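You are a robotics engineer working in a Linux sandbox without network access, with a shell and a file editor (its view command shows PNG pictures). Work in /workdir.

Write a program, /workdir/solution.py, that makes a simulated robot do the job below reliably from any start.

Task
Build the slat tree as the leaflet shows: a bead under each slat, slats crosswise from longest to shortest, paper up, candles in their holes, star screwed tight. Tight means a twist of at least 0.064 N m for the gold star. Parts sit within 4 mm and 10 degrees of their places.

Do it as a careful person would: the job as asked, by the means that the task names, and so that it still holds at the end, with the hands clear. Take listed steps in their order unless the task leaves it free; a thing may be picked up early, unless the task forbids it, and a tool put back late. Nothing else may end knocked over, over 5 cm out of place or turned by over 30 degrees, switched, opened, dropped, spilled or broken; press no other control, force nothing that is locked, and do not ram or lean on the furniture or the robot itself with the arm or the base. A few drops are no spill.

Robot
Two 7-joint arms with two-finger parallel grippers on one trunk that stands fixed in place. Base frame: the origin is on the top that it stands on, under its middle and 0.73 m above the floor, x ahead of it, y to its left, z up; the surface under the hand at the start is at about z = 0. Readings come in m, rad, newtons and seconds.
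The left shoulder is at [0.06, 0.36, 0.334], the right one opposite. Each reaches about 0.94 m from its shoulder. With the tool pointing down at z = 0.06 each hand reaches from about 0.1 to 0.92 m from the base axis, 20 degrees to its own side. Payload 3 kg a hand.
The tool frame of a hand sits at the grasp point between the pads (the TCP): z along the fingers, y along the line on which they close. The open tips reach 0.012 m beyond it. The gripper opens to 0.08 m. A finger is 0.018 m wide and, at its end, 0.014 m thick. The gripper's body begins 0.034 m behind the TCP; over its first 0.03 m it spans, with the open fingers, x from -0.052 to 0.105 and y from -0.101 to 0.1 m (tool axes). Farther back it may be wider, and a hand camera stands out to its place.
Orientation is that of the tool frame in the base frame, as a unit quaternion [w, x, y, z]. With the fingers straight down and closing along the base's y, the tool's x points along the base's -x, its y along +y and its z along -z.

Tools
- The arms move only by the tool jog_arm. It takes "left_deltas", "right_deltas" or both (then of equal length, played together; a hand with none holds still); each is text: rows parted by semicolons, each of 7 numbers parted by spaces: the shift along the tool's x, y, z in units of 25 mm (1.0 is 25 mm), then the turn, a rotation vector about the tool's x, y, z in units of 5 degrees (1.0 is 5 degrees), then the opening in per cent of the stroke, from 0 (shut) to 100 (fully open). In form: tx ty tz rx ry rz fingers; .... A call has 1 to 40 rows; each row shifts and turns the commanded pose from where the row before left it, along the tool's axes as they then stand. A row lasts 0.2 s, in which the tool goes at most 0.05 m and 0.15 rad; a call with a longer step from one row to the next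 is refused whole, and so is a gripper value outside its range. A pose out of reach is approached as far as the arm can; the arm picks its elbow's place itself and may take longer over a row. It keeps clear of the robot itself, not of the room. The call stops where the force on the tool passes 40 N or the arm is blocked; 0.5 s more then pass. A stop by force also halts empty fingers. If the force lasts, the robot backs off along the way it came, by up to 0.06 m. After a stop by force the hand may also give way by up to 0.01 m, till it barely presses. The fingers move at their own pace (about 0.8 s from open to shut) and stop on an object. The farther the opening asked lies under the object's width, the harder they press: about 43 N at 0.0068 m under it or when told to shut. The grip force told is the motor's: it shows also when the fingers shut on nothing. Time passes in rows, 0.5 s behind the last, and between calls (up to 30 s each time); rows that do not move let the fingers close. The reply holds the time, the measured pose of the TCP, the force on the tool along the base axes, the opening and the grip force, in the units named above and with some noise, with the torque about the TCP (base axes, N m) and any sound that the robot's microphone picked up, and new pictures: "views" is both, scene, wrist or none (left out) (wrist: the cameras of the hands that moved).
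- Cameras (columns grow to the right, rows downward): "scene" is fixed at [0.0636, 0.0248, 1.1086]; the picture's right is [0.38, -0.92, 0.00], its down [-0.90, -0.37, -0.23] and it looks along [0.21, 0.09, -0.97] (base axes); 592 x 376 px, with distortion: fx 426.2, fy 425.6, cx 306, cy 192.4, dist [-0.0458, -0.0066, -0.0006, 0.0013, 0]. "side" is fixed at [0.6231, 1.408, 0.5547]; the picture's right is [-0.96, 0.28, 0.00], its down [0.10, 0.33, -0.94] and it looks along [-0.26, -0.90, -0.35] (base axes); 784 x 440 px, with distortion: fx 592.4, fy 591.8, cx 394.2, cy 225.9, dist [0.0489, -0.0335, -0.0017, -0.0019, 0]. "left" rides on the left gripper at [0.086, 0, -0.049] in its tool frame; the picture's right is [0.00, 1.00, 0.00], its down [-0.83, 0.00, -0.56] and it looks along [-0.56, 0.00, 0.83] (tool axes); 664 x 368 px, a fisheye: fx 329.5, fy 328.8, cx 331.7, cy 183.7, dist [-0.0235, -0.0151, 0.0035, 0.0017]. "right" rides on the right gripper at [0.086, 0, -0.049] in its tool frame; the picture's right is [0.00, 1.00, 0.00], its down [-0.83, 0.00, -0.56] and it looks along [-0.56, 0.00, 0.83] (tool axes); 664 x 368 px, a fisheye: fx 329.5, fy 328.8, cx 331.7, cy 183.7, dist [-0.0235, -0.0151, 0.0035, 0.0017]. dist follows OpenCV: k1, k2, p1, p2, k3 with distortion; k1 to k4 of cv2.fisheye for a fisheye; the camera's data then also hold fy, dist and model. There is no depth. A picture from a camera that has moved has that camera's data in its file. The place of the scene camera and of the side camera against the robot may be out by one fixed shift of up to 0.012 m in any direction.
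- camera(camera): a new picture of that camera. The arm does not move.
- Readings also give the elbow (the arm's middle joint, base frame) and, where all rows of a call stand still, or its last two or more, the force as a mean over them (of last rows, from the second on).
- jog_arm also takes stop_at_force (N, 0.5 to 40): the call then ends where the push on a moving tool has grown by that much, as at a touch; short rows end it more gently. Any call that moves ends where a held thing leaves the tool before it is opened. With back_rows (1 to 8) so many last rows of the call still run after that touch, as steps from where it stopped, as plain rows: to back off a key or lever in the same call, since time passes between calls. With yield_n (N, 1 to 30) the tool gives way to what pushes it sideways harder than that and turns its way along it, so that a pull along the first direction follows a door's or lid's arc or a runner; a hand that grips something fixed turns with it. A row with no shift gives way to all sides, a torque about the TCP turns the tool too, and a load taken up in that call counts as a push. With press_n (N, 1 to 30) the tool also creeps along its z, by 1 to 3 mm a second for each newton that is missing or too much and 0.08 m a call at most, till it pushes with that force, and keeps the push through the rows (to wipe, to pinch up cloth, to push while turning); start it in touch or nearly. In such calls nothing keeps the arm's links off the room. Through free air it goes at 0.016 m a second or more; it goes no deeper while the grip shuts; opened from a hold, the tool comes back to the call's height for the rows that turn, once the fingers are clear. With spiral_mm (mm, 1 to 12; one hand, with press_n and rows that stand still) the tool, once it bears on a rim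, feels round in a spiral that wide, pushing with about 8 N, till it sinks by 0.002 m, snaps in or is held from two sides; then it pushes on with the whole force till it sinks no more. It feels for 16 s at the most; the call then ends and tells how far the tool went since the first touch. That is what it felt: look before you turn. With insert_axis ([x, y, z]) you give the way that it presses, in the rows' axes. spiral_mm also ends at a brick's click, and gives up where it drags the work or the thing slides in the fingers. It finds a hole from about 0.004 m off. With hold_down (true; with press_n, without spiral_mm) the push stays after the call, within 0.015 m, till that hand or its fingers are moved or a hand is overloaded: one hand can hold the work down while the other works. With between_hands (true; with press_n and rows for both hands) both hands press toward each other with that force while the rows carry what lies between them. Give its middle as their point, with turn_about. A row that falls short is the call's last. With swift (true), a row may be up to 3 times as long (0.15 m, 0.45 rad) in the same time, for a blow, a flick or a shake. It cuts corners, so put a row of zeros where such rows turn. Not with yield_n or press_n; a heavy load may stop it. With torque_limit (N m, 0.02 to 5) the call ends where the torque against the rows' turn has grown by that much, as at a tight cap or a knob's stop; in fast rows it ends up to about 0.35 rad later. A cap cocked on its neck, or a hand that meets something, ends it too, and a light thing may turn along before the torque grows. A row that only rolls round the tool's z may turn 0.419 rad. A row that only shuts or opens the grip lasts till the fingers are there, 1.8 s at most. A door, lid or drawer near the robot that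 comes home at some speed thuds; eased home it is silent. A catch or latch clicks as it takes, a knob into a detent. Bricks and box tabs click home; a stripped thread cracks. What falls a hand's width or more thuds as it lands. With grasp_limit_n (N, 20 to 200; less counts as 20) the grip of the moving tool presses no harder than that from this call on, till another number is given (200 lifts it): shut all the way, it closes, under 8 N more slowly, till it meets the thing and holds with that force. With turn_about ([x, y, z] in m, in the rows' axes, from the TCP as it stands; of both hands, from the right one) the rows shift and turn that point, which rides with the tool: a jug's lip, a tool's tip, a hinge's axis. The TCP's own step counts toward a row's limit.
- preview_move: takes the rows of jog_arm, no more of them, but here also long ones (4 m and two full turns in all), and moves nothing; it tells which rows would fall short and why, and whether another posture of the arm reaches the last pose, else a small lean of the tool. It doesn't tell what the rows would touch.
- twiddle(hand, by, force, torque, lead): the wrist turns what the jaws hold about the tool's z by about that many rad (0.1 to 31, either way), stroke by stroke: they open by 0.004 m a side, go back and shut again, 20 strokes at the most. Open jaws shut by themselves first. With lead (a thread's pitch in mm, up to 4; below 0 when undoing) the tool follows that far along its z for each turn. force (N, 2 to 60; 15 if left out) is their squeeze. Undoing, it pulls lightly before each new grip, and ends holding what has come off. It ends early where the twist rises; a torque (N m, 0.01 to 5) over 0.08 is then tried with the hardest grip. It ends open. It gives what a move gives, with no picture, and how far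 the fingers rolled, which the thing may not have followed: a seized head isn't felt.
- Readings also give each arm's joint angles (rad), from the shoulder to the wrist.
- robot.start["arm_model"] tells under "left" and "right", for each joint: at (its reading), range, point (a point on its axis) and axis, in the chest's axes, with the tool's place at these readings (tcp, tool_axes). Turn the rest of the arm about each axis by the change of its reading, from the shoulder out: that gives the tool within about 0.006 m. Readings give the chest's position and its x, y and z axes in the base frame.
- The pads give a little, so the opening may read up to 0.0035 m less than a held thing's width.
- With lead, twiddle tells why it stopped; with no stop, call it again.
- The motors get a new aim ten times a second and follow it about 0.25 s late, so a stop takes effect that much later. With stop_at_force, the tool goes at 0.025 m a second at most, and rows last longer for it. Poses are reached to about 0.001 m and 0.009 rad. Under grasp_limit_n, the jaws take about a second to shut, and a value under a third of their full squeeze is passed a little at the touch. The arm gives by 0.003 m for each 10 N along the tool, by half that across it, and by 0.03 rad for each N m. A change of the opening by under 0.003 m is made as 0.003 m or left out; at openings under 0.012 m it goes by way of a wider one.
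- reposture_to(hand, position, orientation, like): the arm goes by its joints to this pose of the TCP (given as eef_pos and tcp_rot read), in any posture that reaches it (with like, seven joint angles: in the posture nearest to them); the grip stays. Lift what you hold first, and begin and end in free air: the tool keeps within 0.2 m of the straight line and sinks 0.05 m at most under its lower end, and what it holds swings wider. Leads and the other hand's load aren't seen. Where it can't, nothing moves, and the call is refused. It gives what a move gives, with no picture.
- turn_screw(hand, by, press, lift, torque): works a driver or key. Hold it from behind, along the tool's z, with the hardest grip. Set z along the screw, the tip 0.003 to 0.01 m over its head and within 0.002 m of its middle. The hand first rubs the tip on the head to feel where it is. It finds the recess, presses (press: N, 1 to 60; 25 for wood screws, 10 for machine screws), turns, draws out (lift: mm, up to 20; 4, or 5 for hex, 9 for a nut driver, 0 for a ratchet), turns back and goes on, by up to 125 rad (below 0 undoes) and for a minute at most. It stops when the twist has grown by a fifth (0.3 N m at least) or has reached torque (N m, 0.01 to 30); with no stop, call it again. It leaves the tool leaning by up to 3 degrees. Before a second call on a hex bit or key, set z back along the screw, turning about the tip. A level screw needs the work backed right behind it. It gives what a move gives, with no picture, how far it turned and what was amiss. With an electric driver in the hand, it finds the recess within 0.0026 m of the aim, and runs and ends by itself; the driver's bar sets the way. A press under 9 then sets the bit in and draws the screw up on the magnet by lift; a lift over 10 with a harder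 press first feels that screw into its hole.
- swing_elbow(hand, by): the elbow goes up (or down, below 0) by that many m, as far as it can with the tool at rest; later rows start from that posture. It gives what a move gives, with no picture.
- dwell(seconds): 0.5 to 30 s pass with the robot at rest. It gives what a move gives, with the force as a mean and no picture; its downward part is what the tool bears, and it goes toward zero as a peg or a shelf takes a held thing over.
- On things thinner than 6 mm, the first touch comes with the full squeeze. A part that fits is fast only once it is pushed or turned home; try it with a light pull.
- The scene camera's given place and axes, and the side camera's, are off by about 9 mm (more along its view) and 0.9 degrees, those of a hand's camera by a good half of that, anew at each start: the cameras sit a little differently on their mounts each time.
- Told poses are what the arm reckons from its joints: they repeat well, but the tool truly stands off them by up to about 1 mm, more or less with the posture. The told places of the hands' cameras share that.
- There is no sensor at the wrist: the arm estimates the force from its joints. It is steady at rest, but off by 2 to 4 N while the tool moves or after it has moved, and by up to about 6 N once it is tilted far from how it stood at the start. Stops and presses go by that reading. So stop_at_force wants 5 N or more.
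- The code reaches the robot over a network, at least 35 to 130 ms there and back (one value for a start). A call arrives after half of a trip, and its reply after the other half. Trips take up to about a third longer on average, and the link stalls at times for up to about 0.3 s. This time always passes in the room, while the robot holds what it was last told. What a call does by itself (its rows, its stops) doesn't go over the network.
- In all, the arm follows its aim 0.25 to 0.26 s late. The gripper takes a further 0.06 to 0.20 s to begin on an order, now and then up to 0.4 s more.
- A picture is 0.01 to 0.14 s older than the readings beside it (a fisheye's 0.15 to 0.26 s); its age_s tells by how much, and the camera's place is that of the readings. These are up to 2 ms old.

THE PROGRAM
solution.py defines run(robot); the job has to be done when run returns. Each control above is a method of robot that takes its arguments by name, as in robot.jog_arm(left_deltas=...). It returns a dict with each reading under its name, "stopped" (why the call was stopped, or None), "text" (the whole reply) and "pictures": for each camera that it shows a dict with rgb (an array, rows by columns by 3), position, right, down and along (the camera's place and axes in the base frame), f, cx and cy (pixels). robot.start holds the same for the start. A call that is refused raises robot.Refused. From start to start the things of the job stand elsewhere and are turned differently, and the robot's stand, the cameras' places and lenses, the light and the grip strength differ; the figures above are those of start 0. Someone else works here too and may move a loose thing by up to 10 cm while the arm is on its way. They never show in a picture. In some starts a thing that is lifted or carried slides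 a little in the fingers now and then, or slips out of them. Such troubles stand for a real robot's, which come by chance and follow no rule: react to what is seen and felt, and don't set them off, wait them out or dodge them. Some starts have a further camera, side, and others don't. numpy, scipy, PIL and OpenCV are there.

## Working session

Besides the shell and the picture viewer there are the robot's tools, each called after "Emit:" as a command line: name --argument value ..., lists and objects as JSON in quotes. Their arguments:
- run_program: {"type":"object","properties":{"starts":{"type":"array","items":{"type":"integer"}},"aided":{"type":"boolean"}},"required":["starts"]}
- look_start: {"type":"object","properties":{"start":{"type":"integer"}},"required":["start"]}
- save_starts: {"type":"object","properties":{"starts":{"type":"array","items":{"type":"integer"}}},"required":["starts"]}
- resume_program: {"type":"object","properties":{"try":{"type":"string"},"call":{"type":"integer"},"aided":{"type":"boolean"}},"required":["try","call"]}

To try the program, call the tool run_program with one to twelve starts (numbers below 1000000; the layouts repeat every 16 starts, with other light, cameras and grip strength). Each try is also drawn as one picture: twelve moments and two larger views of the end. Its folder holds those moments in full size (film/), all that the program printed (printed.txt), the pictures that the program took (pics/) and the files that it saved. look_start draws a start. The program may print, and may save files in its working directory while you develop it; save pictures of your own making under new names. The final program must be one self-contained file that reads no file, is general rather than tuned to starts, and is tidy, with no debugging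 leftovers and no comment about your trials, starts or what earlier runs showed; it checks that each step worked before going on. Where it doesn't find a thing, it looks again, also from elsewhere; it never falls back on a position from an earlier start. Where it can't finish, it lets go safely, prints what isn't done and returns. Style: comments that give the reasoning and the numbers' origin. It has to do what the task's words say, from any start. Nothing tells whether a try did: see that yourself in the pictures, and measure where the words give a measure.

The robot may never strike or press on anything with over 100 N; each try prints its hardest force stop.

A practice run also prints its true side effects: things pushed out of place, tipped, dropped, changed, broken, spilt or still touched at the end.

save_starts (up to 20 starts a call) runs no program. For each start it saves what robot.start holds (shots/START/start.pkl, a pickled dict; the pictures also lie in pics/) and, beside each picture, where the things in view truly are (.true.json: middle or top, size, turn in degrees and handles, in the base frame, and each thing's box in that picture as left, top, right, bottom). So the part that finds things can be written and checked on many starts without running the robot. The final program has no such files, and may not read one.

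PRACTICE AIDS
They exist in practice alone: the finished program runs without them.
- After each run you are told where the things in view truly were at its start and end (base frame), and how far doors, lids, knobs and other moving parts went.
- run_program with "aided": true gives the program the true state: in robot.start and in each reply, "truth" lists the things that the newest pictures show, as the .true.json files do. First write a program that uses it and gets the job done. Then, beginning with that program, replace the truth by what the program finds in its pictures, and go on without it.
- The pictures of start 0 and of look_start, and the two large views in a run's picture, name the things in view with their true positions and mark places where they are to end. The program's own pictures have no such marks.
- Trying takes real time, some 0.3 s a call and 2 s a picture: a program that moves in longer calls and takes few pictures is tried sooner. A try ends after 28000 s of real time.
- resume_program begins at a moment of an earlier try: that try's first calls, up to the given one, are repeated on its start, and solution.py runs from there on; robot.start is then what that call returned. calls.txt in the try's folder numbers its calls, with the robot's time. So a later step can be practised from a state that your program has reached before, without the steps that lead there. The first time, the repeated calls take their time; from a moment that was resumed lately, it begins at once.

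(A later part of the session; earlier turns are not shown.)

```bash
cd /workdir && cat src/60_scene.py
```

```text
# ---------------------------------------------------------------------------------------------
# Where things are
# ---------------------------------------------------------------------------------------------

MOUNTS = leeway(6, 6, 0.5, 0.5)  # the data sheet's play of a hand camera on its mount
SEATED = leeway(1, 0.7, 1, 3)  # a part's play on the rod


def pinched(hand):
    """The play of a thing between the pads."""
    return leeway((4, 1.2), 3, (hand.load.cant, 10), hand.load.cant, hand.pose)


class Scene:
    """The robot's latest readings and what is known of the things. A thing without a pose is missing."""

    def __init__(self, robot):
        self.robot, self.readings = robot, robot.start
        self.hands = [Hand(name, self) for name in ("left", "right")]
        self.leaflet, self.foot, self.rack, self.star = Leaflet(), Foot(), Rack(), Star()
        self.beads, self.candles = [Bead() for _ in range(6)], [Candle() for _ in range(6)]
        self.slats = [Slat(length) for length in SLAT_LENGTHS]
        self.everything = [self.foot, self.rack, *self.slats, *self.beads, self.star, *self.candles]
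        self.stack = []  # the beads and slats on the rod, from the bottom up
        self.lit = {}  # the candle in each hole, by (slat, socket)
        self.calibrated = False

    def call(self, method, **arguments):
        self.readings = getattr(self.robot, method)(**arguments)
        return self.readings["stopped"]

    def holder(self, thing):
        return next((hand for hand in self.hands if hand.load is thing), None)

    def known(self):
        return [thing for thing in (self.leaflet, *self.everything) if thing.pose is not None]

    def missing(self):
        return [thing for thing in self.everything if thing.pose is None]

    def star_is_on(self):
        return self.star.pose is not None and self.on_rod(self.star, Foot.stud - 0.001)

    def on_rod(self, thing, below):
        local = inv(self.foot.pose) @ thing.pose
        return bool(norm(local[:2, 3]) < 0.004 and local[2, 3] < below)

    def tree(self):
        parts = [self.foot, *self.stack, *self.lit.values(), *[self.star] * self.star_is_on()]
        return [part for part in parts if not self.holder(part)]

    def spare(self, things):
        """Those that are found and not yet on the tree; first what a hand holds, then the nearest to the tree."""
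        things = [thing for thing in things if thing.pose is not None and thing not in self.tree()]
        return sorted(things, key=lambda thing: (not self.holder(thing), norm(thing.place - self.foot.place)))

    def seat(self, level):
        """The place of the stack's part number `level`. The longest slat lies left to right, as the leaflet shows."""
        height = Foot.top + 0.0268 * (level // 2) + (0.0209 if level % 2 else 0.0074)
        return self.foot.pose @ shift(z=height) @ turn("z", 90 + 90 * (level // 2))

    def holes(self):
        return [(slat, socket) for slat in self.slats for socket in slat.sockets]

    def turn_tree(self, by):
        """Notes a turn of so many degrees, clockwise."""
        pivot = pose(self.foot.place)
        for part in self.tree():
            part.pose = pivot @ turn("z", -by) @ inv(pivot) @ part.pose

    def tree_heading(self):
        """Once all slats are on, they show it better than the rod, which they hide."""
        yaw = heading(self.foot.pose)
        return yaw + np.mean([wrap(heading(slat.pose) - yaw, 90) for slat in self.slats]) if len(self.stack) == 12 else yaw

    def ground(self):
        return moved(self.leaflet.pose, Leaflet.ground)

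    def stands(self):
        return [box for hand in self.hands for box in hand.arm.stand]

    def built(self, count=6, candles=False):
        """The solid that so many slats will make on the rod."""
        seats = [(slat, self.seat(2 * i + 1)) for i, slat in enumerate(self.slats[:count])]
        return sum([moved(seat, slat.solid) for slat, seat in seats]
                   + [moved(seat @ pose(socket), Candle.solid) for slat, seat in seats for socket in slat.sockets if candles], [])

    def coming(self, thing):
        """What will be on the tree by the time a loose thing's turn comes, with 6 mm to spare."""
        count = 6
        if thing in self.slats:
            count = self.slats.index(thing)
        elif thing in self.beads:
            count = (len(self.stack) + 1) // 2 + self.spare(self.beads).index(thing)
        return grown(self.built(count, candles=thing is self.star), 0.006)

    def obstacles(self, skip=()):
        things = [thing for thing in self.known() if thing not in skip and not self.holder(thing)]
        return POLE + moved(self.leaflet.pose, Leaflet.room) + [box for thing in things for box in thing.body()]

    # ----- things in pictures -----

    def confirm(self, thing, views, spread, reach=10):
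        """Fits a thing near where it should be. If it doesn't show there, its pose stays as it was."""
        before = thing.pose
        fit([([thing], spread)], views, self.known(), reach)
        found = match([thing], views, self.known())
        if found.share < thing.sure - 0.1 or found.seen < 0.1:
            thing.pose = before
        return thing.pose is not before

    def arrange(self):
        """Sets the tree's parts where its build puts them. Only a slat's turn within its play, and the star, are free."""
        before = self.foot.pose
        self.foot.pose = shift(*before[:2, 3], BOARD) @ turn("z", self.tree_heading())
        if self.star in self.tree():
            self.star.pose = self.foot.pose @ pose((inv(before) @ self.star.pose)[:3, 3]) @ turn("z", heading(self.star.pose) - heading(self.foot.pose))
        for level, part in enumerate(self.stack):
            part.pose = pose(self.seat(level)[:3, 3]) @ turn("z", heading(part.pose))
        for (slat, socket), candle in self.lit.items():
            candle.pose = slat.pose @ pose(socket)

    def fit_tree(self, views, groups=(), mounts=(), tilt=0.3):
        """Fits the tree as these pictures show it, arm errors and all; each slat with its candles has a little play."""
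        self.arrange()
        parts = self.tree()
        before = [part.pose for part in parts]
        slats = [([slat, *(candle for hole, candle in self.lit.items() if hole[0] is slat)], leeway(0.25, 0.2, tilt, 2))
                 for slat in self.stack[1::2]]
        fit([(parts, leeway(4, 0.7, 0.1, 1)), *slats, *groups], views, self.known(), reach=10, mounts=mounts)
        if match([self.foot, *self.stack], views, self.known()).share < 0.6:
            for part, T in zip(parts, before):
                part.pose = T
            raise Trouble("the tree isn't where it was")

    def choose(self, thing, seeds, views, spread, bar=0.0):
        """Takes the seed from which the thing fits best without lying in something else, if it fits well.

        The bar is below 0 where the thing is expected anyway.
        """
        best, winner = thing.sure + bar, None
        for thing.pose in seeds:
            fit([([thing], spread)], views, self.known())
            found = match([thing], views, self.known())
            shows = found.seen > min(0.5, thing.glimpse * len(views)) and (found.whole or bar < 0)
            if found.share > best and shows and not self.overlaps(thing):
                best, winner = found.share, thing.pose
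                if best > thing.sure + 0.1:
                    break
        thing.pose = winner
        return winner is not None

    def overlaps(self, thing):
        """By more than the solids' coarseness. The rod goes through things, and candles stand in their holes."""
        skip = [thing, self.foot, self.rack, *(self.slats if thing in self.candles else self.candles)]
        if thing in (self.leaflet, self.foot):
            return False
        return solid_gaps(thing.pose[None], thing.solid, self.obstacles(skip) + self.ground())[0] < -0.006

    def propped(self, thing):
        """Whether it touches a neighbour or the board's edge, and so may lean."""
        x, y, _ = carry(inv(self.leaflet.pose) @ thing.pose, thing.points()).T
        inward = np.minimum(x - Leaflet.board[0][0], Leaflet.board[1][1] - np.abs(y))
        on_edge = inward.min() < 0.005 and inward.max() > -0.005
        return on_edge or solid_gaps(thing.pose[None], thing.solid, self.obstacles([thing]))[0] < 0.002

    def settle(self, thing, views):
        """What lies nearly flat on board or table is taken to lie flat, which makes its place surer."""
        nearly = 1 if self.propped(thing) else 3
        for ground, rest in itertools.product((BOARD, 0), thing.rests):
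            normals = (thing.pose @ thing.twins)[:, :3, :3] @ rest[2, :3]
            normal = normals[normals[:, 2].argmax()]
            if angle(normal, UP) < nearly * thing.flat and abs(thing.place[2] - ground - rest[2, 3]) < 0.001 * (1 + nearly):
                thing.pose = pose((*thing.place[:2], ground + rest[2, 3]), pointing(UP, normal)[:3, :3].T @ thing.pose[:3, :3])
                fit([([thing], STANDING)], views, self.known(), reach=3)
                return STANDING
        return LEANING

    def search(self, thing, views):
        """Poses on board and table where something of the thing's colour and footprint shows."""
        solid = self.obstacles(self.tree() if thing is self.foot and thing.pose is not None else [thing])
        for rest in thing.rests:
            height = BOARD + carry(rest, thing.outlines[0].points)[:, 2].mean()
            for T in Plan(views, self.leaflet, thing.colour, height, solid).search(thing, rest, 25):
                yield shift(z=BOARD) @ T

    def find_again(self, thing, views):
        """A loose thing, near where it lay or else anywhere in these pictures."""
        spread = leeway(20, 2, 6, 30)
        if not (self.choose(thing, [thing.pose], views, spread, -0.1) or self.choose(thing, self.search(thing, views), views, spread)):
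            raise Trouble(f"the {thing.name} isn't where it was")
        self.settle(thing, views)

    def find_held(self, hand, views):
        """How a thing sits in the fingers now: it may have slid along the pads, or swung between them."""
        thing, tool = hand.load, hand.pose
        slips = [np.eye(4), *(turn("y", swing) for swing in (12, -12, 25, -25)),
                 *(shift(x / 1000, 0, z / 1000) for x in (0, 8, -8, 16, -16) for z in (0, 6))]
        if not self.choose(thing, (tool @ slip @ hand.grip for slip in slips), views, pinched(hand), -0.1):
            thing.pose = tool @ hand.grip
            return False
        hand.grip = inv(tool) @ thing.pose
        return True

    def place_tree(self, seeds, views):
        """Moves the foot, with all that is on it, to whichever of the seeds fits best."""
        before, parts = self.foot.pose, self.tree()[1:] if self.foot.pose is not None else []
        local = [inv(before) @ part.pose for part in parts]

        def stand(place):
            self.foot.pose = place
            for part, T in zip(parts, local):
                part.pose = place @ T

        best, winner = 0.5, before
        for seed in seeds:
            stand(seed)
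            fit([([self.foot, *parts], STANDING)], views, self.known())
            share = match([self.foot, *parts], views, self.known()).share
            if share > best + 0.01:
                best, winner = share, self.foot.pose
        stand(winner)
        if winner is before:
            raise Trouble("the tree's foot isn't to be seen")

    def find_foot(self, views):
        """If someone has moved the tree, its parts have gone along. The rod's square repeats every 90 degrees."""
        yaws = (0, 30, -30)
        if self.foot.pose is not None:
            with contextlib.suppress(Trouble):
                return self.fit_tree(views)
            yaws = heading(self.foot.pose) + np.array(sorted(range(-80, 100, 20), key=abs) if self.stack[1:] else yaws)
        places = list(self.search(self.foot, views))[:3]
        self.place_tree([place @ turn("z", yaw) for place in places for yaw in yaws], views)

    def other_places(self, thing):
        """Where a missing thing may be apart from the ground: on the rod, or in a hole."""
        if isinstance(thing, Candle):
            racked = [] if self.rack.pose is None else [self.rack.pose @ shift(x, 0, 0.0005) for x in Rack.sockets]
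            return racked + [shift(z=z) @ slat.pose @ pose(socket) for slat, socket in self.holes() for z in (0, 0.005)
                             if slat in self.stack]
        if thing is self.star and len(self.stack) == 12:
            return [self.foot.pose @ shift(z=z) @ turn("z", yaw) for z in (0.2, 0.205) for yaw in range(0, 180, 20)]
        if thing in self.next_parts():
            seat = self.seat(len(self.stack))
            jammed = [shift(z=BOARD + Foot.shoulder - seat[2, 3]) @ seat @ turn("y", tilt) for tilt in range(-30, 31, 6)]
            return [shift(z=z) @ seat for z in np.arange(0, BOARD + Foot.stud + 0.01 - seat[2, 3], 0.012)] + jammed
        return []

    def next_parts(self):
        level = len(self.stack)
        return [] if level == 12 else [self.slats[level // 2]] if level % 2 else self.beads

    def review(self, views):
        """Checks each loose thing, and searches for those that are missing. A candle stays in its hole unless plainly gone."""
        self.find_foot(views)
        shown = {hole: match([candle], views, self.known()) for hole, candle in self.lit.items()}
        self.lit = {hole: self.lit[hole] for hole, found in shown.items() if found.share > 0.3 or found.seen < 1}
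        fixed = [self.foot, *self.stack, *self.lit.values()]
        free = [thing for thing in self.everything if thing not in fixed and not self.holder(thing)]
        spreads = {thing: STANDING if thing is self.rack else UPRIGHT if thing in self.candles else LEANING for thing in free}
        doubts = {}
        for thing in free:
            doubts[thing] = [] if thing.pose is None else [thing.pose]
            self.choose(thing, doubts[thing], views, spreads[thing], bar=0.1)
        for thing in free:
            if thing.pose is None and not self.choose(thing, self.other_places(thing), views, UPRIGHT, -0.1 * (thing in self.candles)):
                seeds = itertools.chain(doubts[thing], self.search(thing, views))
                self.choose(thing, seeds, views, STANDING if thing is self.rack else LEANING)
        groups = [([thing], self.settle(thing, views)) for thing in self.spare(free) if thing not in (self.rack, *self.candles)]
        if not self.calibrated:
            self.calibrated = True
            groups.append(([self.foot], STANDING))
            fit(groups, views, self.known(), reach=4, mounts=[(hand.camera, MOUNTS) for hand in self.hands])
            self.review(views + [view for hand in self.hands for view in self.calibrate_closely(hand, groups)])
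        self.take_stock()

    def take_stock(self):
        """Counts as placed what is within the task's 4 mm and 10 degrees of its place."""
        seat = self.seat(len(self.stack))
        for part in self.spare(self.next_parts()):
            turned = 0 if isinstance(part, Bead) else abs(wrap(heading(part.pose) - heading(seat), 180))
            if norm(part.place - seat[:3, 3]) < 0.004 and max(angle(part.pose[:3, 2], UP), turned) < 10 and not self.holder(part):
                self.stack.append(part)
                break
        for (slat, socket), candle in itertools.product(self.holes(), self.spare(self.candles)):
            if slat in self.stack and not self.holder(candle) and angle(candle.pose[:3, 2], UP) < 10:
                off = candle.place - carry(slat.pose, socket)
                if norm(off[:2]) < 0.004 and abs(off[2]) < 0.008:  # the job presses home what stands high
                    self.lit[slat, socket] = candle

    # ----- looking around -----

    def fit_leaflet(self, seed, views):
        """Along with the cameras' mounts, from their told places."""
        for hand in self.hands:
            hand.camera.correction[:] = np.eye(4)
        self.leaflet.pose = seed
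        for reach in (24, 10):
            fit([([self.leaflet], STANDING)], views, reach=reach, mounts=[(hand.camera, MOUNTS) for hand in self.hands])
        return match([self.leaflet], views)

    def leaflet_seeds(self, view):
        shifts = np.array(list(itertools.product(np.arange(-0.12, 0.14, 0.008), np.arange(-0.16, 0.16, 0.008), [0])))
        for y in (-0.3, 0, 0.3):
            self.leaflet.pose = shift(0.5, view.pose[1, 3] + y, BOARD)
            yield sweep(self.leaflet, view, shifts)

    def find_leaflet(self):
        """The leaflet tells where board and walls are. Till then the hands stay high, and the elbows over the shoulders."""
        for hand in self.hands:
            hand.move(shift(z=0.42 - hand.pose[2, 3]) @ hand.pose, step=0.04)
        views = []
        for x, y in ((0.34, 0.35), (0.42, 0.18), (0.46, 0.34)):
            for hand in self.hands:
                hand.reposture(hand.arm.postures((shift(x, hand.side * y, 0.42) @ downward())[None])[0][0, 0])
                views.append(hand.look())
            seeds = [seed for view in views for seed in self.leaflet_seeds(view)]
            found = self.fit_leaflet(max(seeds, key=lambda seed: np.prod(self.fit_leaflet(seed, views)[:2])), views)
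            if found.share > Leaflet.sure and found.seen > 0.5:
                return views
        self.leaflet.pose = None
        raise Trouble("the leaflet isn't to be seen")

    def calibrate(self, views):
        """A first fit of the cameras' mounts, on the leaflet; and their colour casts, by the board's middle colour."""
        self.fit_leaflet(self.leaflet.pose, views)
        board = carry(self.leaflet.pose, list(itertools.product(np.arange(-0.33, 0, 0.02), np.arange(-0.42, 0.42, 0.02), [0])))
        for hand in self.hands:
            seen = [(view, view.project(board)) for view in views if view.camera is hand.camera]
            colours = np.concatenate([view.read(pixels)[view.shows(pixels)] for view, pixels in seen])
            hand.camera.tint[:] *= np.median(colours / colours[:, 1:2], axis=0)

    def calibrate_closely(self, hand, groups):
        """Over the rod only the wrist rolls: the arm's own errors stay the same, and near and far things both show."""
        over = hand.over(self.foot.place + 0.245 * UP)
        middle, views = (hand.arm.low[6] + hand.arm.high[6]) / 2, []
        hand.other.park()
        for roll in (-2.1, 0, 2.1) if over else ():
            if hand.travel(np.r_[over.posture[:6], middle + roll]):
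                views.append(hand.look())
        if len(views) == 3:
            fit(groups, views, self.known(), reach=5, mounts=[(hand.camera, leeway(1.5, 1.5, 0.3, 0.3))])
        return views

    def survey(self):
        """Each hand looks at its half of the board from four sides; then, for what is missing, from elsewhere."""
        views = self.find_leaflet() if self.leaflet.pose is None else []
        rounds = ([(-0.2, 0.2, 0.42, *side) for side in ((0, 30), (80, 10), (160, 20), (-80, 25))],
                  [(-0.4, 0.1, 0.4, 0, 40), (-0.4, 0.45, 0.4, 0, 30), (0, 0.42, 0.38, 40, 20), (-0.17, 0.08, 0.36, 90, -10)])
        for looks in rounds:
            for hand in self.hands:
                hand.other.park()
                for x, y, distance, yaw, lean in looks:
                    views.append(hand.look_at(carry(self.leaflet.pose, (x, hand.side * y, 0)), distance, hand.side * yaw, lean))
            views = [view for view in views if view]
            if not self.calibrated:
                self.calibrate(views)
            self.review(views)
            if not self.missing():
                return
```

```bash
cd /workdir && cat src/70_fetch.py
```

```text
# ---------------------------------------------------------------------------------------------
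# Getting a thing into the hand that can put it in its place
# ---------------------------------------------------------------------------------------------

# Where a thing is to go, from how far above it comes, and what gives way to it there.
Errand = collections.namedtuple("Errand", "seat rise yielding", defaults=[()])
Way = collections.namedtuple("Way", "cost hand grasp pick")
Spot = collections.namedtuple("Spot", "reach lying")


class Fetcher:
    def __init__(self, scene):
        self.scene = scene

    def picks(self, hand, thing, grasps, solid):
        """Ways to take a thing where it lies: from above, or else along the fingers or from only just above.

        If it leans, the hand may stay up to 16 degrees nearer to level than it does; the pads then square it.
        """
        for width, group in itertools.groupby(grasps, key=lambda grasp: grasp.width):
            options, tried = [], set()
            for grasp in group:
                tool = thing.pose @ grasp.tool
                slope = np.degrees(np.arcsin(np.clip(tool[2, 1], -1, 1)))
                options.append((grasp, tool, grasp.cost))
                for cant in np.clip(slope, -16, 16) * np.array([0.5, 1]) if 6 < abs(slope) < 25 else thing.rolls:
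                    canted = tool @ shift(z=0.007) @ turn("x", cant) @ shift(z=-0.007)
                    options.append((grasp, canted, grasp.cost + abs(cant) / 4 + 2 * (abs(slope) < 6)))
            group, tools, costs = (list(column) for column in zip(*options))
            tools, costs = np.array(tools), np.array(costs)
            closing = tools[:, :3, 1]
            upward = unit(UP - closing * closing[:, 2:])
            rises = np.r_[0.06 * upward, -0.06 * tools[:, :3, 2], 0.025 * upward]
            for pick in hand.reaches(np.r_[tools, tools, tools], np.r_[costs, costs + 4, costs + 8], fingers(width + SPARE), rises, solid):
                if pick.index not in tried:
                    tried.add(pick.index)
                    yield Way(pick.cost, hand, group[pick.index % len(group)], pick)

    def put(self, hand, thing, grasp, errand):
        tools = errand.seat @ thing.twins @ grasp.tool
        return next(hand.reaches(tools, np.zeros(len(tools)), fingers(grasp.width + SPARE), errand.rise * UP,
                                 self.scene.obstacles([thing, *errand.yielding])), None)

    def best_way(self, thing, errand=None, solid=None):
        """The best way to take the thing. One that doesn't serve for the errand means a second grip, and costs more."""
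        solid = self.scene.obstacles([thing]) if solid is None else solid
        grasps, ways = list(thing.grasps()), []
        for hand in self.scene.hands if errand else ():
            tried = []
            for way in self.picks(hand, thing, [grasp for grasp in grasps if thing.serves(grasp.tool)], solid):
                if not any(np.allclose(twin, way.grasp.tool) for twin in tried):
                    tried += list(thing.twins @ way.grasp.tool)
                    put = self.put(hand, thing, way.grasp, errand)
                    if put:
                        ways.append(way._replace(cost=way.cost + put.cost))
                    if put or len(tried) > 20 * len(thing.twins):
                        break
        for hand in self.scene.hands if all(way.cost > 12 for way in ways) else ():
            usual = min((grasp for grasp in grasps if thing.serves(grasp.tool)), key=lambda grasp: grasp.cost)
            for way in itertools.islice(self.picks(hand, thing, grasps, solid), 1):
                ways.append(way._replace(cost=way.cost + (18 if errand and not self.put(hand.other, thing, usual, errand) else 10)))
        return min(ways, key=lambda way: way.cost, default=None)

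    def close_in(self, hand, thing, grasp, pick, tool):
        """Down to `tool` the way the pick was planned, and shut. A stop within 3 mm of it is the board under the tips."""
        high = pose(pick.high[:3, 3] - pick.tool[:3, 3]) @ tool
        hand.move(high)
        hand.move(tool, stop_at_force=10)
        if apart(hand.pose, tool)[0] > 0.003 or not hand.take(thing, grasp):
            hand.move(high)
            raise hand.failed(pick.posture, f"the fingers missed the {thing.name}")
        return high

    def seize(self, thing, errand=None):
        """Grips a thing; tells the hand, and the pose it came from. Plans anew if the close look shows the thing elsewhere."""
        for _ in range(6):
            way = self.best_way(thing, errand)
            if way is None:
                self.unblock(thing)
                continue
            hand, planned = way.hand, thing.pose
            hand.other.park()
            hand.set_fingers(way.grasp.width + SPARE)
            if not hand.travel(way.pick.posture):
                continue
            self.scene.find_again(thing, [hand.look()])
            thing.pose = min(thing.pose @ thing.twins, key=lambda twin: apart(twin, planned)[1])
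            distance, degrees = apart(planned, thing.pose)
            if distance < 0.004 and degrees < 8:
                return hand, self.close_in(hand, thing, way.grasp, way.pick, thing.pose @ inv(planned) @ way.pick.tool)
        raise Trouble(f"the {thing.name} can't be taken")

    def pick_up(self, thing, errand=None):
        hand, high = self.seize(thing, errand)
        hand.lift(high)
        return hand

    def unblock(self, thing):
        """Lays aside a neighbour that keeps the fingers from the thing; failing that, pushes the thing out."""
        scene, start = self.scene, thing.pose
        gaps = {other: solid_gaps(start[None], thing.solid, other.body(), far=0.1)[0]
                for other in scene.spare([*scene.beads, *scene.slats, scene.star]) if other is not thing}
        for other in sorted(gaps, key=gaps.get)[:3]:
            if gaps[other] < 0.1 and self.best_way(thing, solid=scene.obstacles([thing, other])) and self.best_way(other):
                return self.lay_aside(self.pick_up(other))
        for slide in self.slides(thing):
            push = self.push_for(thing, slide)
            thing.pose = pose(slide) @ start
            helps = push and self.best_way(thing, solid=grown(scene.obstacles([thing]), 0.006))
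            thing.pose = start
            if helps:
                return self.push(thing, slide, *push)
        raise Trouble(f"the {thing.name} is out of both hands' reach")

    def slides(self, thing):
        """Level shifts with nothing in their way: short ones first, and those along or across the thing, which go straight."""
        scene, points = self.scene, carry(thing.pose, thing.points())[:, :2]
        along = np.r_[np.linalg.svd(points - points.mean(axis=0), full_matrices=False)[2][0], 0]
        solids = scene.obstacles([thing]) + scene.stands(), scene.ground()
        choices = itertools.product((0.04, 0.07, 0.11, 0.15), range(0, 360, 30))
        for length, yaw in sorted(choices, key=lambda choice: choice[0] + 0.075 * (choice[1] % 90 > 0)):
            slide = carry(turn("z", yaw), length * along)
            line = np.array([pose(share * slide) @ thing.pose for share in np.linspace(0, 1, 9)])
            if all(gap.min() > gap[0] - 0.001 for gap in (solid_gaps(line, thing.solid, solid, far=0.004) for solid in solids)):
                yield slide

    def touches(self, thing, ahead):
        """Costs and tool poses from which shut fingers, needing less room than open ones, can move a thing ahead.

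        They stand 5 mm behind its middle, or 3 mm over a slat that is to go lengthwise; anything else would roll under them.
        """
        points, leans = carry(thing.pose, thing.points()), (0, 7, -7, 15, -15, -25, 30, 45)
        middle = np.r_[(points.min(axis=0) + points.max(axis=0))[:2] / 2, points[:, 2].min()]
        for yaw, lean, aside, height in itertools.product(range(0, 360, 90), leans, (0, 0.006, -0.006), (0.002, 0.006)):
            point = middle + aside * np.cross(UP, ahead) + height * UP
            tool = pinch(point, np.degrees(np.arctan2(ahead[1], ahead[0])) + yaw, lean, 0, -0.009 * np.sign(lean))
            backs = np.array([pose(-back * ahead) @ tool for back in np.arange(0.01, 0.16, 0.003)])
            clear = solid_gaps(backs, fingers(0), thing.body(), far=0.01) > 0.005
            yield abs(lean) / 15 + 300 * (abs(aside) + height) + (yaw % 180 > 0), backs[clear.argmax()]
        along = ahead @ thing.pose[:3, 0]
        if isinstance(thing, Slat) and abs(along) > 0.8:
            for yaw, lean, share in itertools.product(range(0, 360, 15), leans, (0.3, 0)):
                point = carry(thing.pose, (np.sign(along) * share * thing.length, 0, 0.009))
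                yield abs(lean) / 15 + 3, pinch(point, yaw, lean, 0, -0.009 * np.sign(lean))

    def push_for(self, thing, slide):
        """A hand that can make the slide, and its way to the thing; or None."""
        scene, (costs, tools) = self.scene, zip(*self.touches(thing, unit(slide)))
        for hand in sorted(scene.hands, key=lambda hand: norm(hand.arm.shoulder - thing.place)):
            for reach in itertools.islice(hand.reaches(np.array(tools), costs, fingers(0), 0.05 * UP, scene.obstacles()), 60):
                ways = hand.reaches(np.array([reach.tool, reach.high]), (0, 0), fingers(0), slide, scene.obstacles([thing]))
                if len({way.index for way in ways}) == 2:
                    return hand, reach
        return None

    def push(self, thing, slide, hand, reach):
        planned, on_top = thing.place, solid_gaps(reach.tool[None], fingers(0), thing.body())[0] < 0.004
        hand.other.park()
        hand.set_fingers(0.0)
        hand.go(reach.posture)
        self.scene.find_again(thing, [hand.look()])
        if norm(thing.place - planned) > 0.004:
            return
        hand.move(reach.high)
        touched = hand.move(shift(z=-0.009 * on_top) @ reach.tool, stop_at_force=6)
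        start = shift(z=-0.002 * on_top) @ hand.pose  # about 7 N, by the arm's give
        if on_top or not touched:
            hand.move(start, pose(slide) @ start, stop_at_force=20)
            thing.pose = pose((hand.pose - start)[:3, 3] * [1, 1, 0]) @ thing.pose
        hand.move(pose(0.05 * UP - 0.004 * unit(slide)) @ hand.pose)
        self.scene.find_again(thing, [hand.look()])

    def spot(self, hand, rests):
        """A way to lay what the hand holds on a free patch of the board, where the tree will leave room for a hand.

        If the hand can't lean enough to lay it flat, it is set on an edge, from which it tips flat.
        """
        scene, thing, grasp = self.scene, hand.load, inv(hand.grip)
        points, solid, tools, costs, poses = thing.points(), scene.obstacles() + scene.coming(thing), [], [], []
        places = np.array(list(itertools.product(np.arange(-0.31, 0.1, 0.03), np.arange(-0.39, 0.4, 0.03), [0])))
        for rest, yaw in itertools.product(rests, range(0, 360, 45)):
            lying = turn("z", yaw) @ min(rest @ thing.twins, key=lambda T: (T @ grasp)[2, 2])
            ends = places[:, None] + carry(lying, points)
            inside = (ends[..., 0].min(axis=1) > -0.335) & (np.abs(ends[..., 1]).max(axis=1) < 0.43)
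            spots = np.array([scene.leaflet.pose @ pose(place) for place in places[inside]])
            room = solid_gaps(spots @ lying, thing.solid, solid + scene.stands(), far=0.06)
            for tip in (0, 15, -15, 30, -30):
                tool = lying @ grasp @ turn("y", tip)
                rise = 0.001 - carry(tool @ hand.grip, points)[:, 2].min()
                drop = rise + (tool @ hand.grip - lying)[2, 3]
                if drop < 0.012 and (tip == 0 or tool[2, 2] < (lying @ grasp)[2, 2]):
                    tools.append(spots[room > 0.015] @ shift(z=rise) @ tool)
                    costs.append(0.25 / room[room > 0.015] + 3 * np.abs(tools[-1][:, 1, 3]) + 600 * drop)
                    poses += list(spots[room > 0.015] @ lying)
        reaches = hand.reaches(np.concatenate(tools), np.concatenate(costs), fingers(hand.width + SPARE), 0.05 * UP, solid)
        return next((Spot(reach, poses[reach.index]) for reach in reaches), None)

    def lay_aside(self, hand, spot=None):
        thing = hand.load
        spot = spot or self.spot(hand, thing.rests[:thing.steady])
        if spot is None:
            raise Trouble(f"there is no room to lay the {thing.name} down")
        hand.other.park()
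        hand.go(spot.reach.posture)
        hand.move(spot.reach.tool, stop_at_force=6)
        hand.release()
        thing.pose = spot.lying
        hand.move(spot.reach.high)

    def meeting(self, giver):
        """Postures in which the giver offers the thing, high over the board, and the other hand can take it."""
        scene, thing, taker = self.scene, giver.load, giver.other
        offers = list(itertools.product((0.36, 0.43, 0.3), (0, 0.1, -0.1), (0, 25, -25), (45, 30, 60, 90)))
        tools = np.array([shift(x, y, 0.38) @ downward(90 * taker.side + yaw, -lean) for x, y, yaw, lean in offers])
        costs = [abs(lean - 45) / 30 + 3 * abs(y) for _, y, _, lean in offers]
        grasps = [grasp for grasp in thing.grasps() if thing.serves(grasp.tool)]
        best, tried = None, set()
        for offer in giver.reaches(tools, costs, giver.front(), np.zeros(3), scene.obstacles()):
            if offer.index in tried or best and offer.cost > best[0] - 2:
                continue
            tried.add(offer.index)
            takes = offer.tool @ giver.grip @ np.array([grasp.tool for grasp in grasps])
            solid = scene.obstacles() + moved(offer.tool, PALM + fingers(giver.width + SPARE))
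            take = next(taker.reaches(takes, [grasp.cost for grasp in grasps], fingers(grasps[0].width + SPARE),
                                      -0.07 * takes[:, :3, 2], solid, offer.posture), None)
            if take and (best is None or offer.cost + take.cost < best[0]):
                best = (offer.cost + take.cost, offer, take, grasps[take.index])
        return best

    def hand_over(self, giver, offer, take, grasp):
        scene, thing, taker = self.scene, giver.load, giver.other
        taker.park()
        giver.go(offer.posture)
        taker.set_fingers(grasp.width + SPARE)
        taker.go(take.posture)
        if not scene.find_held(giver, [giver.look(), taker.look()]):
            self.lay_aside(giver)
            raise Trouble(f"the {thing.name} has shifted in the fingers")
        scene.confirm(thing, [taker.look()], leeway(1.5, 1.5, 0.5, 0.5), reach=5)  # the two arms differ by 1 to 2 mm
        self.close_in(taker, thing, grasp, take, thing.pose @ grasp.tool)
        giver.release()
        giver.move(giver.pose @ shift(z=-0.08))
        giver.park()
        return taker

    def fetch(self, things, errand):
        """Brings one of the things over the errand's seat; returns the hand that holds it."""
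        scene = self.scene
        spare = scene.spare(things)
        if not spare:
            raise Trouble(f"no {things[0].name} is to be seen")
        thing = spare[0]
        for hand in scene.hands:
            if hand.load and hand.load is not thing:
                self.lay_aside(hand)
        for _ in range(3):
            hand = scene.holder(thing) or self.pick_up(thing, errand)
            put = thing.serves(hand.grasp.tool) and self.put(hand, thing, hand.grasp, errand)
            if put:
                hand.other.park()
                hand.go(put.posture)
                return hand
            if thing in scene.candles and thing.serves(hand.grasp.tool):  # laid down it would roll; the tree can be turned
                raise Trouble(f"the candle's hole is out of the {hand.name} hand's reach")
            upright = [rest for rest in thing.rests[:thing.steady] if rest[2, 2] > 0.9]
            spot = upright and self.spot(hand, upright)
            meeting = not spot and self.meeting(hand)
            if meeting:
                self.hand_over(hand, *meeting[1:])
            else:
                self.lay_aside(hand, spot)
        raise Trouble(f"the {thing.name} can't be brought to its place")
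```

```bash
cd /workdir && cat src/80_job.py
```

```text
# ---------------------------------------------------------------------------------------------
# The job
# ---------------------------------------------------------------------------------------------

STROKE = (-70, 110)  # the wrist's roll at both ends of a half turn; its range of 164 degrees leaves a quarter turn before it
LIFT = 0.013  # gets the tree 5 mm off the board: some 5 mm only undo a push, and the arm gives 3 mm under the tree's 9 N


class Job(Fetcher):
    def __init__(self, scene):
        super().__init__(scene)
        self.tight, self.troubles = False, 0
        self.pressed = set()  # the holes whose candle was seen to be all the way in
        self.home = None  # how the foot was turned at first

    def open_holes(self):
        return [hole for hole in self.scene.holes() if hole not in self.pressed or hole not in self.scene.lit]

    def askew(self):
        """Degrees by which the tree has been turned anticlockwise since the start. Half a turn doesn't show."""
        return wrap(self.scene.tree_heading() - self.home, 180)

    def undone(self):
        scene, parts, empty = self.scene, 12 - len(self.scene.stack), len(self.open_holes())
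        return [text for text, left in ((f"{parts} beads and slats aren't on the rod", parts),
                                        (f"{empty} candles aren't in their holes", empty),
                                        ("the star isn't screwed tight", not (self.tight and scene.star_is_on()))) if left]

    def step(self):
        """The next thing in the leaflet's order."""
        scene = self.scene
        if self.home is None:
            self.home = heading(scene.foot.pose)
        if len(scene.stack) < 12:
            self.make_room()
            self.thread()
        elif self.open_holes():
            self.add_candle()
        elif abs(self.askew()) > 20 and not scene.star_is_on():
            self.swivel(self.askew())
        else:
            self.add_star()

    def watch(self, hand, target):
        """A picture from the other hand, across this hand's line of sight, along which one camera judges depth poorly."""
        watcher, sight = hand.other, heading(hand.pose)
        around = moved(hand.pose, grown(SWEEP, 0.005))
        for yaw in sorted((sight + 90, sight - 90), key=lambda yaw: abs(wrap(yaw + 90 * watcher.side))):
            view = watcher.look_at(target, 0.26, yaw, -30, around)
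            if view:
                return [view]
        return []

    def sight(self, hand, watched=False):
        """Measures the held thing and the tree in the same pictures, so that the arms' own errors drop out."""
        scene, thing, views = self.scene, hand.load, [hand.look()]
        if not scene.find_held(hand, views):
            self.lay_aside(hand)
            raise Trouble(f"the {thing.name} has shifted in the fingers")
        scene.fit_tree(views)
        for view in self.watch(hand, carry(scene.foot.pose, (0, 0, Foot.stud))) if watched else ():
            view.camera = Camera(view.camera.correction.copy(), view.camera.tint)
            scene.fit_tree([*views, view], [([thing], pinched(hand))], [(view.camera, leeway(2, 2, 0.2, 0.2))])
            hand.grip = inv(hand.pose) @ thing.pose
        return views

    # ----- turning the tree on its loose foot -----

    def hover(self):
        """Brings the better hand over the rod, above the star's top, with the fingers wide enough to pass round the star."""
        ways = [(hand, hand.over(self.scene.foot.place + 0.195 * UP, 0.1)) for hand in self.scene.hands if not hand.load]
        hand, over = min(ways, key=lambda way: way[1].cost if way[1] else np.inf)
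        if over is None:
            raise Trouble("no hand gets over the tree")
        hand.other.park()
        hand.set_fingers(0.074)
        hand.go(over.posture)
        return hand

    def grip_top(self, hand, thing):
        """The star or the top slat, by the handle that needs the smaller turn of the wrist."""
        upright = pose(thing.place) @ turn("z", heading(thing.pose))
        grasp = min(thing.handles, key=lambda grasp: apart(upright @ grasp.tool, hand.pose)[1])
        tool = upright @ grasp.tool
        hand.move(pose(hand.pose[:3, 3], tool[:3, :3]), tool)
        if not hand.take(thing, grasp):
            raise Trouble(f"the fingers missed the {thing.name}")

    def swivel(self, by):
        """Clockwise, by the top slat on the square rod."""
        scene, hand = self.scene, self.hover()
        hand.spin(-by / 2 - hand.roll, scene.foot.place)
        scene.fit_tree([hand.look()])
        try:
            self.grip_top(hand, scene.slats[-1])
            hand.spin(by, scene.foot.place, rate=4)
            scene.turn_tree(by)
        finally:
            hand.let_go(0.06)
        scene.place_tree([scene.foot.pose @ turn("z", play) for play in (0, 6, -6)], [hand.look()])

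    def present(self, slat, socket):
        """Turns the tree if a column or the other arm makes the hole hard to get at. An easy candle costs about 5."""
        scene, candles = self.scene, self.scene.spare(self.scene.candles)
        hand = candles and scene.holder(candles[0])

        def effort(by):
            scene.turn_tree(by)
            errand = self.candle_errand(slat, socket)
            way = self.put(hand, hand.load, hand.grasp, errand) if hand else self.best_way(candles[0], errand)
            scene.turn_tree(-by)
            return (way.cost if way else 100) + (2 + abs(by) / 45 if by else 0)

        if candles and (not hand or hand.load.serves(hand.grasp.tool)) and effort(0) > 11:
            by = min((0, 30, -30, 60, -60, 90, -90), key=effort)
            if by:
                self.swivel(by)

    # ----- beads and slats -----

    def make_room(self):
        """Before a slat goes on: lays aside what the slats would bar the hands from, by the time its turn comes."""
        scene, level = self.scene, len(self.scene.stack)
        if level % 2 == 0 or any(hand.load for hand in scene.hands):
            return
        for thing in scene.spare([*scene.beads, *scene.slats[level // 2 + 1:], scene.star]):
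            if norm(thing.place - scene.foot.place) < 0.25:
                tree = scene.coming(thing)
                lifted = np.array([shift(z=z) @ thing.pose for z in np.arange(0, 0.08, 0.01)])
                if solid_gaps(lifted, thing.solid, tree).min() < 0 or not self.best_way(thing, solid=scene.obstacles([thing]) + tree):
                    self.lay_aside(self.pick_up(thing))

    def thread(self):
        """The rod's top meets the palm, so a part is let go some 3 cm down the rod, and slides the rest."""
        scene, level = self.scene, len(self.scene.stack)
        above = shift(z=max(BOARD + 0.18 - scene.seat(level)[2, 3], 0.003))
        hand = self.fetch(scene.next_parts(), Errand(above @ scene.seat(level), 0.05))
        part, aside = hand.load, hand.roomiest([shift(y=0.045), shift(y=-0.045)])  # a held slat would hide the rod
        for attempt in range(3):
            hand.move(hand.pose @ aside)
            self.sight(hand, watched=attempt + self.troubles > 0)
            goal = above @ part.nearest(scene.seat(level)) @ inv(hand.grip)
            high = shift(z=0.05) @ goal
            hand.move(high)
            hand.move(goal, step=0.003, stop_at_force=6)
            if scene.on_rod(part, Foot.shoulder + 0.004):  # its underside is past the rod's end, even if it rubs
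                break
            hand.move(high)
        else:
            raise hand.failed(hand.q, f"the {part.name} doesn't go onto the rod")
        hand.release()
        hand.move(high, high @ aside)
        part.pose = part.nearest(scene.seat(level))
        view = hand.look()
        scene.fit_tree([view])
        part.pose = part.nearest(scene.seat(level))
        if scene.confirm(part, [view], SEATED):
            scene.take_stock()
        if len(scene.stack) == level:
            part.pose = None
            raise Trouble(f"the {part.name} didn't slide down to its place")

    # ----- candles -----

    def candle_errand(self, slat, socket):
        return Errand(shift(z=-slat.give) @ slat.pose @ pose(socket), slat.give + 0.028, [slat])

    def sight_candle(self, hand):
        """One camera judges the candle's distance and slant to 3 mm and 4 degrees. The rack told them better, unless it has slid."""
        taken = hand.grip
        self.sight(hand)
        distance, degrees = apart(taken, hand.grip)
        if distance < 0.007 and degrees < 12:
            hand.grip = taken
            hand.follow()

    def upright(self, hand, foot):
        """The tool pose that stands the held candle on this point."""
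        return pose(foot) @ turn("z", heading(hand.load.pose)) @ inv(hand.grip)

    def tipped(self, slat, socket, view):
        """The pose of the slat while a candle presses on its end."""
        level = slat.pose
        seeds = [level @ turn("y", np.sign(socket[0]) * tilt) for tilt in (2.5, 0, 5, 7.5)]
        seen = self.scene.choose(slat, seeds, [view], leeway(1, 0.5, (1, 2), 1, level), bar=-0.2)
        found, slat.pose = slat.pose, level
        if not seen:
            raise Trouble(f"the {slat.name} isn't to be seen under the candle")
        return found

    def feel_candle(self, hand, slat, socket):
        """Stands the candle beside its hole. Its foot is then where the line of sight meets the paper, to about 0.4 mm."""
        scene, candle = self.scene, hand.load
        mouth, across = carry(slat.pose, socket) + HOLE * UP, hand.pose[:3, 1]
        beside = self.upright(hand, mouth + 0.007 * across * np.sign(across @ (mouth - slat.place)))
        hand.move(shift(z=0.006) @ beside)
        for depth in (0.004, 0.008):
            hand.move(shift(z=-depth) @ beside, step=0.004)
            view = hand.look()
            top = self.tipped(slat, socket, view) @ shift(z=0.006)
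            if angle(top[:3, 2], UP) > 1:
                eye, foot = carry(inv(top), [view.pose[:3, 3], candle.place])
                candle.pose = pose(carry(top, foot + (eye - foot) * foot[2] / (foot[2] - eye[2])), candle.pose[:3, :3])
                fit([([candle], leeway(2, 0.05, 3, 0.1, top))], [view], [part for part in scene.known() if part is not slat], reach=8)
                hand.grip = pose(carry(inv(hand.pose), candle.place), hand.grip[:3, :3])
                slat.pose = shift(*top[:2, 3], slat.place[2]) @ turn("z", heading(top))
                break
        hand.move(shift(z=0.006) @ beside, step=0.006)

    def press_candle(self, hand, slat, socket, seated):
        """Pushes past the tool pose `seated`, and comes back to it. Tells how high the candle stands, by the slat's tilt.

        At 7 mm or more it has missed the hole. If it is only part way in, twisting helps it down.
        """
        for more, yaws in ((0, ()), (0.002, (5, -5) * 3), (0.003, (5, -5) * 3)):
            deep = shift(z=-slat.give - more) @ seated
            pivot = pose(carry(deep @ hand.grip, (0, 0, 0)))
            twists = [pivot @ turn("z", yaw) @ inv(pivot) @ deep for yaw in yaws]
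            if hand.move(deep, deep, *twists, deep, seated, step=0.002, stop_at_force=12):
                hand.move(seated)
            high = hand.load.place[2] - carry(self.tipped(slat, socket, hand.look()), socket)[2]
            if not 0.002 < high < 0.007:
                break
        return high

    def insert_candle(self, hand, slat, socket):
        """A hole takes the candle from 1.4 mm off."""
        for _ in range(4):
            self.sight_candle(hand)
            self.feel_candle(hand, slat, socket)
            seated = self.upright(hand, carry(slat.pose, socket))
            hand.move(shift(z=HOLE + 0.005) @ seated)
            high = self.press_candle(hand, slat, socket, seated)
            if high < 0.004:
                return high
            hand.move(shift(z=0.028) @ seated, step=0.005)
        raise hand.failed(hand.q, "the candle doesn't go into its hole")

    def add_candle(self):
        scene = self.scene
        slat, socket = hole = self.open_holes()[0]
        self.pressed.discard(hole)
        if hole in scene.lit:
            hand, _ = self.seize(scene.lit[hole], self.candle_errand(slat, socket))
            high = self.press_candle(hand, slat, socket, shift(z=carry(slat.pose, socket)[2] - hand.load.place[2]) @ hand.pose)
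        else:
            self.present(slat, socket)
            hand = self.fetch(scene.candles, self.candle_errand(slat, socket))
            high = self.insert_candle(hand, slat, socket)
        candle = scene.lit[hole] = hand.load
        hand.let_go(0.03)
        views = [hand.look()]
        scene.fit_tree(views)
        candle.pose = shift(z=high) @ candle.pose
        seen = scene.confirm(candle, views, leeway(0.3, 3, 1, 1))
        if candle.place[2] < carry(slat.pose, socket)[2] + 0.0028:
            self.pressed.add(hole)
        if not seen or hole not in self.pressed:
            raise Trouble("the candle doesn't sit in its hole")

    # ----- the star -----

    def star_height(self):
        return (inv(self.scene.foot.pose) @ self.scene.star.pose)[2, 3]

    def tree_hangs(self, hand):
        """A light pull on the star: if the thread has caught, the tree comes up with it."""
        scene, parts = self.scene, self.scene.tree()
        scene.fit_tree([hand.look()])
        before, low = scene.foot.place[2], hand.pose
        hand.move(shift(z=LIFT) @ low, stop_at_force=25)
        lifted = hand.pose[2, 3] - low[2, 3]
        for part in parts:
            part.pose = shift(z=lifted / 2) @ part.pose
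        fit([(parts, leeway(0.3, 5, 0.1, 0.3))], [hand.look()], scene.known(), reach=10)
        hangs = scene.foot.place[2] - before > lifted / 2
        scene.arrange()
        hand.move(shift(z=-0.002 if hangs else 0.012) @ low, step=0.004)
        return hangs

    def set_star_on(self):
        """The bore takes the stud from 1 mm off. If the pictures' aim keeps missing, it is tried all round that."""
        scene, star = self.scene, self.scene.star
        hand = self.fetch([star], Errand(scene.foot.pose @ shift(z=Foot.stud + 0.002), 0.03))
        for attempt in range(8):
            off = carry(turn("z", 120 * attempt + 60 * (attempt > 4)), (0.001 * (attempt > 1), 0, 0))

            def aim(height):
                return pose(carry(scene.foot.pose, (0, 0, Foot.stud + height)) + off) @ turn("z", heading(star.pose)) @ inv(hand.grip)

            hand.spin(STROKE[0] - hand.roll, star.place)
            hand.move(aim(0.012))
            self.sight(hand, watched=True)
            hand.other.park()
            hand.move(aim(0.008), aim(0.003), step=0.005)
            hand.move(aim(-0.005), step=0.001, stop_at_force=5)
            try:
                between_pads = carry(hand.pose, hand.grip[:3, 3] * [1, 0, 1])  # surer than the pictures
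                hand.spin(STROKE[1] - hand.roll, between_pads, rate=6, press_n=5)
                if self.tree_hangs(hand):
                    return hand
            except Trouble:
                hand.let_go(0.05)  # the star may have caught, and would take the tree along
                raise
        hand.move(aim(0.03))
        raise hand.failed(hand.q, "the star's thread doesn't catch")

    def find_star(self, views):
        """The star and the tree under it, in the same pictures."""
        scene, star = self.scene, self.scene.star
        star.pose = pose(carry(scene.foot.pose, (0, 0, self.star_height()))) @ turn("z", heading(star.pose))
        scene.fit_tree(views, [([star], leeway(0.3, 2, 0.5, 5))])
        if match([star], views, scene.known()).share < star.sure - 0.1:
            raise Trouble("the star isn't on the stud")

    def tighten(self, hand, by):
        """A short turn; tells whether the tree came along, as it does once the star is on its seat, a hard stop.

        Pressed with 10 N, the loose foot slips on the board at 0.25 to 0.5 N m: four times what "tight" asks
        for or more, and no harm to the thread. The wrist's own torque reading wanders by 0.1 N m.
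        """
        scene, before = self.scene, self.askew()
        hand.spin(by, scene.star.place, rate=4, press_n=10)
        scene.place_tree([scene.foot.pose @ turn("z", -along) for along in np.arange(0, by + 1, 7.5)], [hand.look()])
        return wrap(before - self.askew(), 180) > 8

    def turn_home(self, hand):
        """One stroke in short turns; tells whether the star is tight.

        The tree is then turned back just off the board, and 15 degrees too far: so the last turn tightens, too.
        """
        scene = self.scene
        while hand.roll < STROKE[1] - 10:
            if self.tighten(hand, 30):
                low, back = hand.pose, max(self.askew(), -50) - 15
                hand.move(shift(z=LIFT) @ low, stop_at_force=25)
                hand.spin(back, scene.star.place, rate=4)
                scene.turn_tree(back)
                hand.move(shift(z=low[2, 3] - 0.002 - hand.pose[2, 3]) @ hand.pose, step=0.004)
                scene.place_tree([scene.foot.pose], [hand.look()])
                if self.tighten(hand, 15):
                    return True
        return False

    def add_star(self):
        """Half turns, since the plate is the same after one; the pitch is 1 mm, and the last 2 mm to the rod's shoulder go slowly."""
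        scene, star = self.scene, self.scene.star
        self.tight = False
        hand = self.hover() if scene.star_is_on() else self.set_star_on()
        try:
            for _ in range(24):
                hand.let_go(0.005, spare=0.064)  # wide enough to pass round the star's points
                views = [hand.look()]
                hand.spin(STROKE[0] - hand.roll, scene.foot.place)
                self.find_star([*views, hand.look()])
                if self.tight:
                    return
                self.grip_top(hand, star)
                if self.star_height() > Foot.shoulder + 0.002:
                    hand.spin(STROKE[1] - hand.roll, star.place, press_n=6)
                else:
                    self.tight = self.turn_home(hand)
            raise Trouble("the star doesn't come to its seat")
        finally:
            hand.let_go(0.05)


def run(robot):
    scene = Scene(robot)
    job, unsure = Job(scene), True
    while (unsure or job.undone()) and job.troubles < 6:
        try:
            if unsure:
                scene.survey()
                unsure = False
            else:
                job.step()
                job.troubles, unsure = 0, not job.undone()  # the finished tree gets a last look from all sides
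        except (Trouble, robot.Refused) as trouble:
            print(f"Looking again: {trouble}")
            job.troubles, unsure = job.troubles + 1, True
    for hand in scene.hands:
        with contextlib.suppress(Trouble, robot.Refused):
            if hand.load:
                job.lay_aside(hand)
            hand.park()
    print("Not done: " + "; ".join(job.undone()) if job.undone() else "The tree is built.")
```

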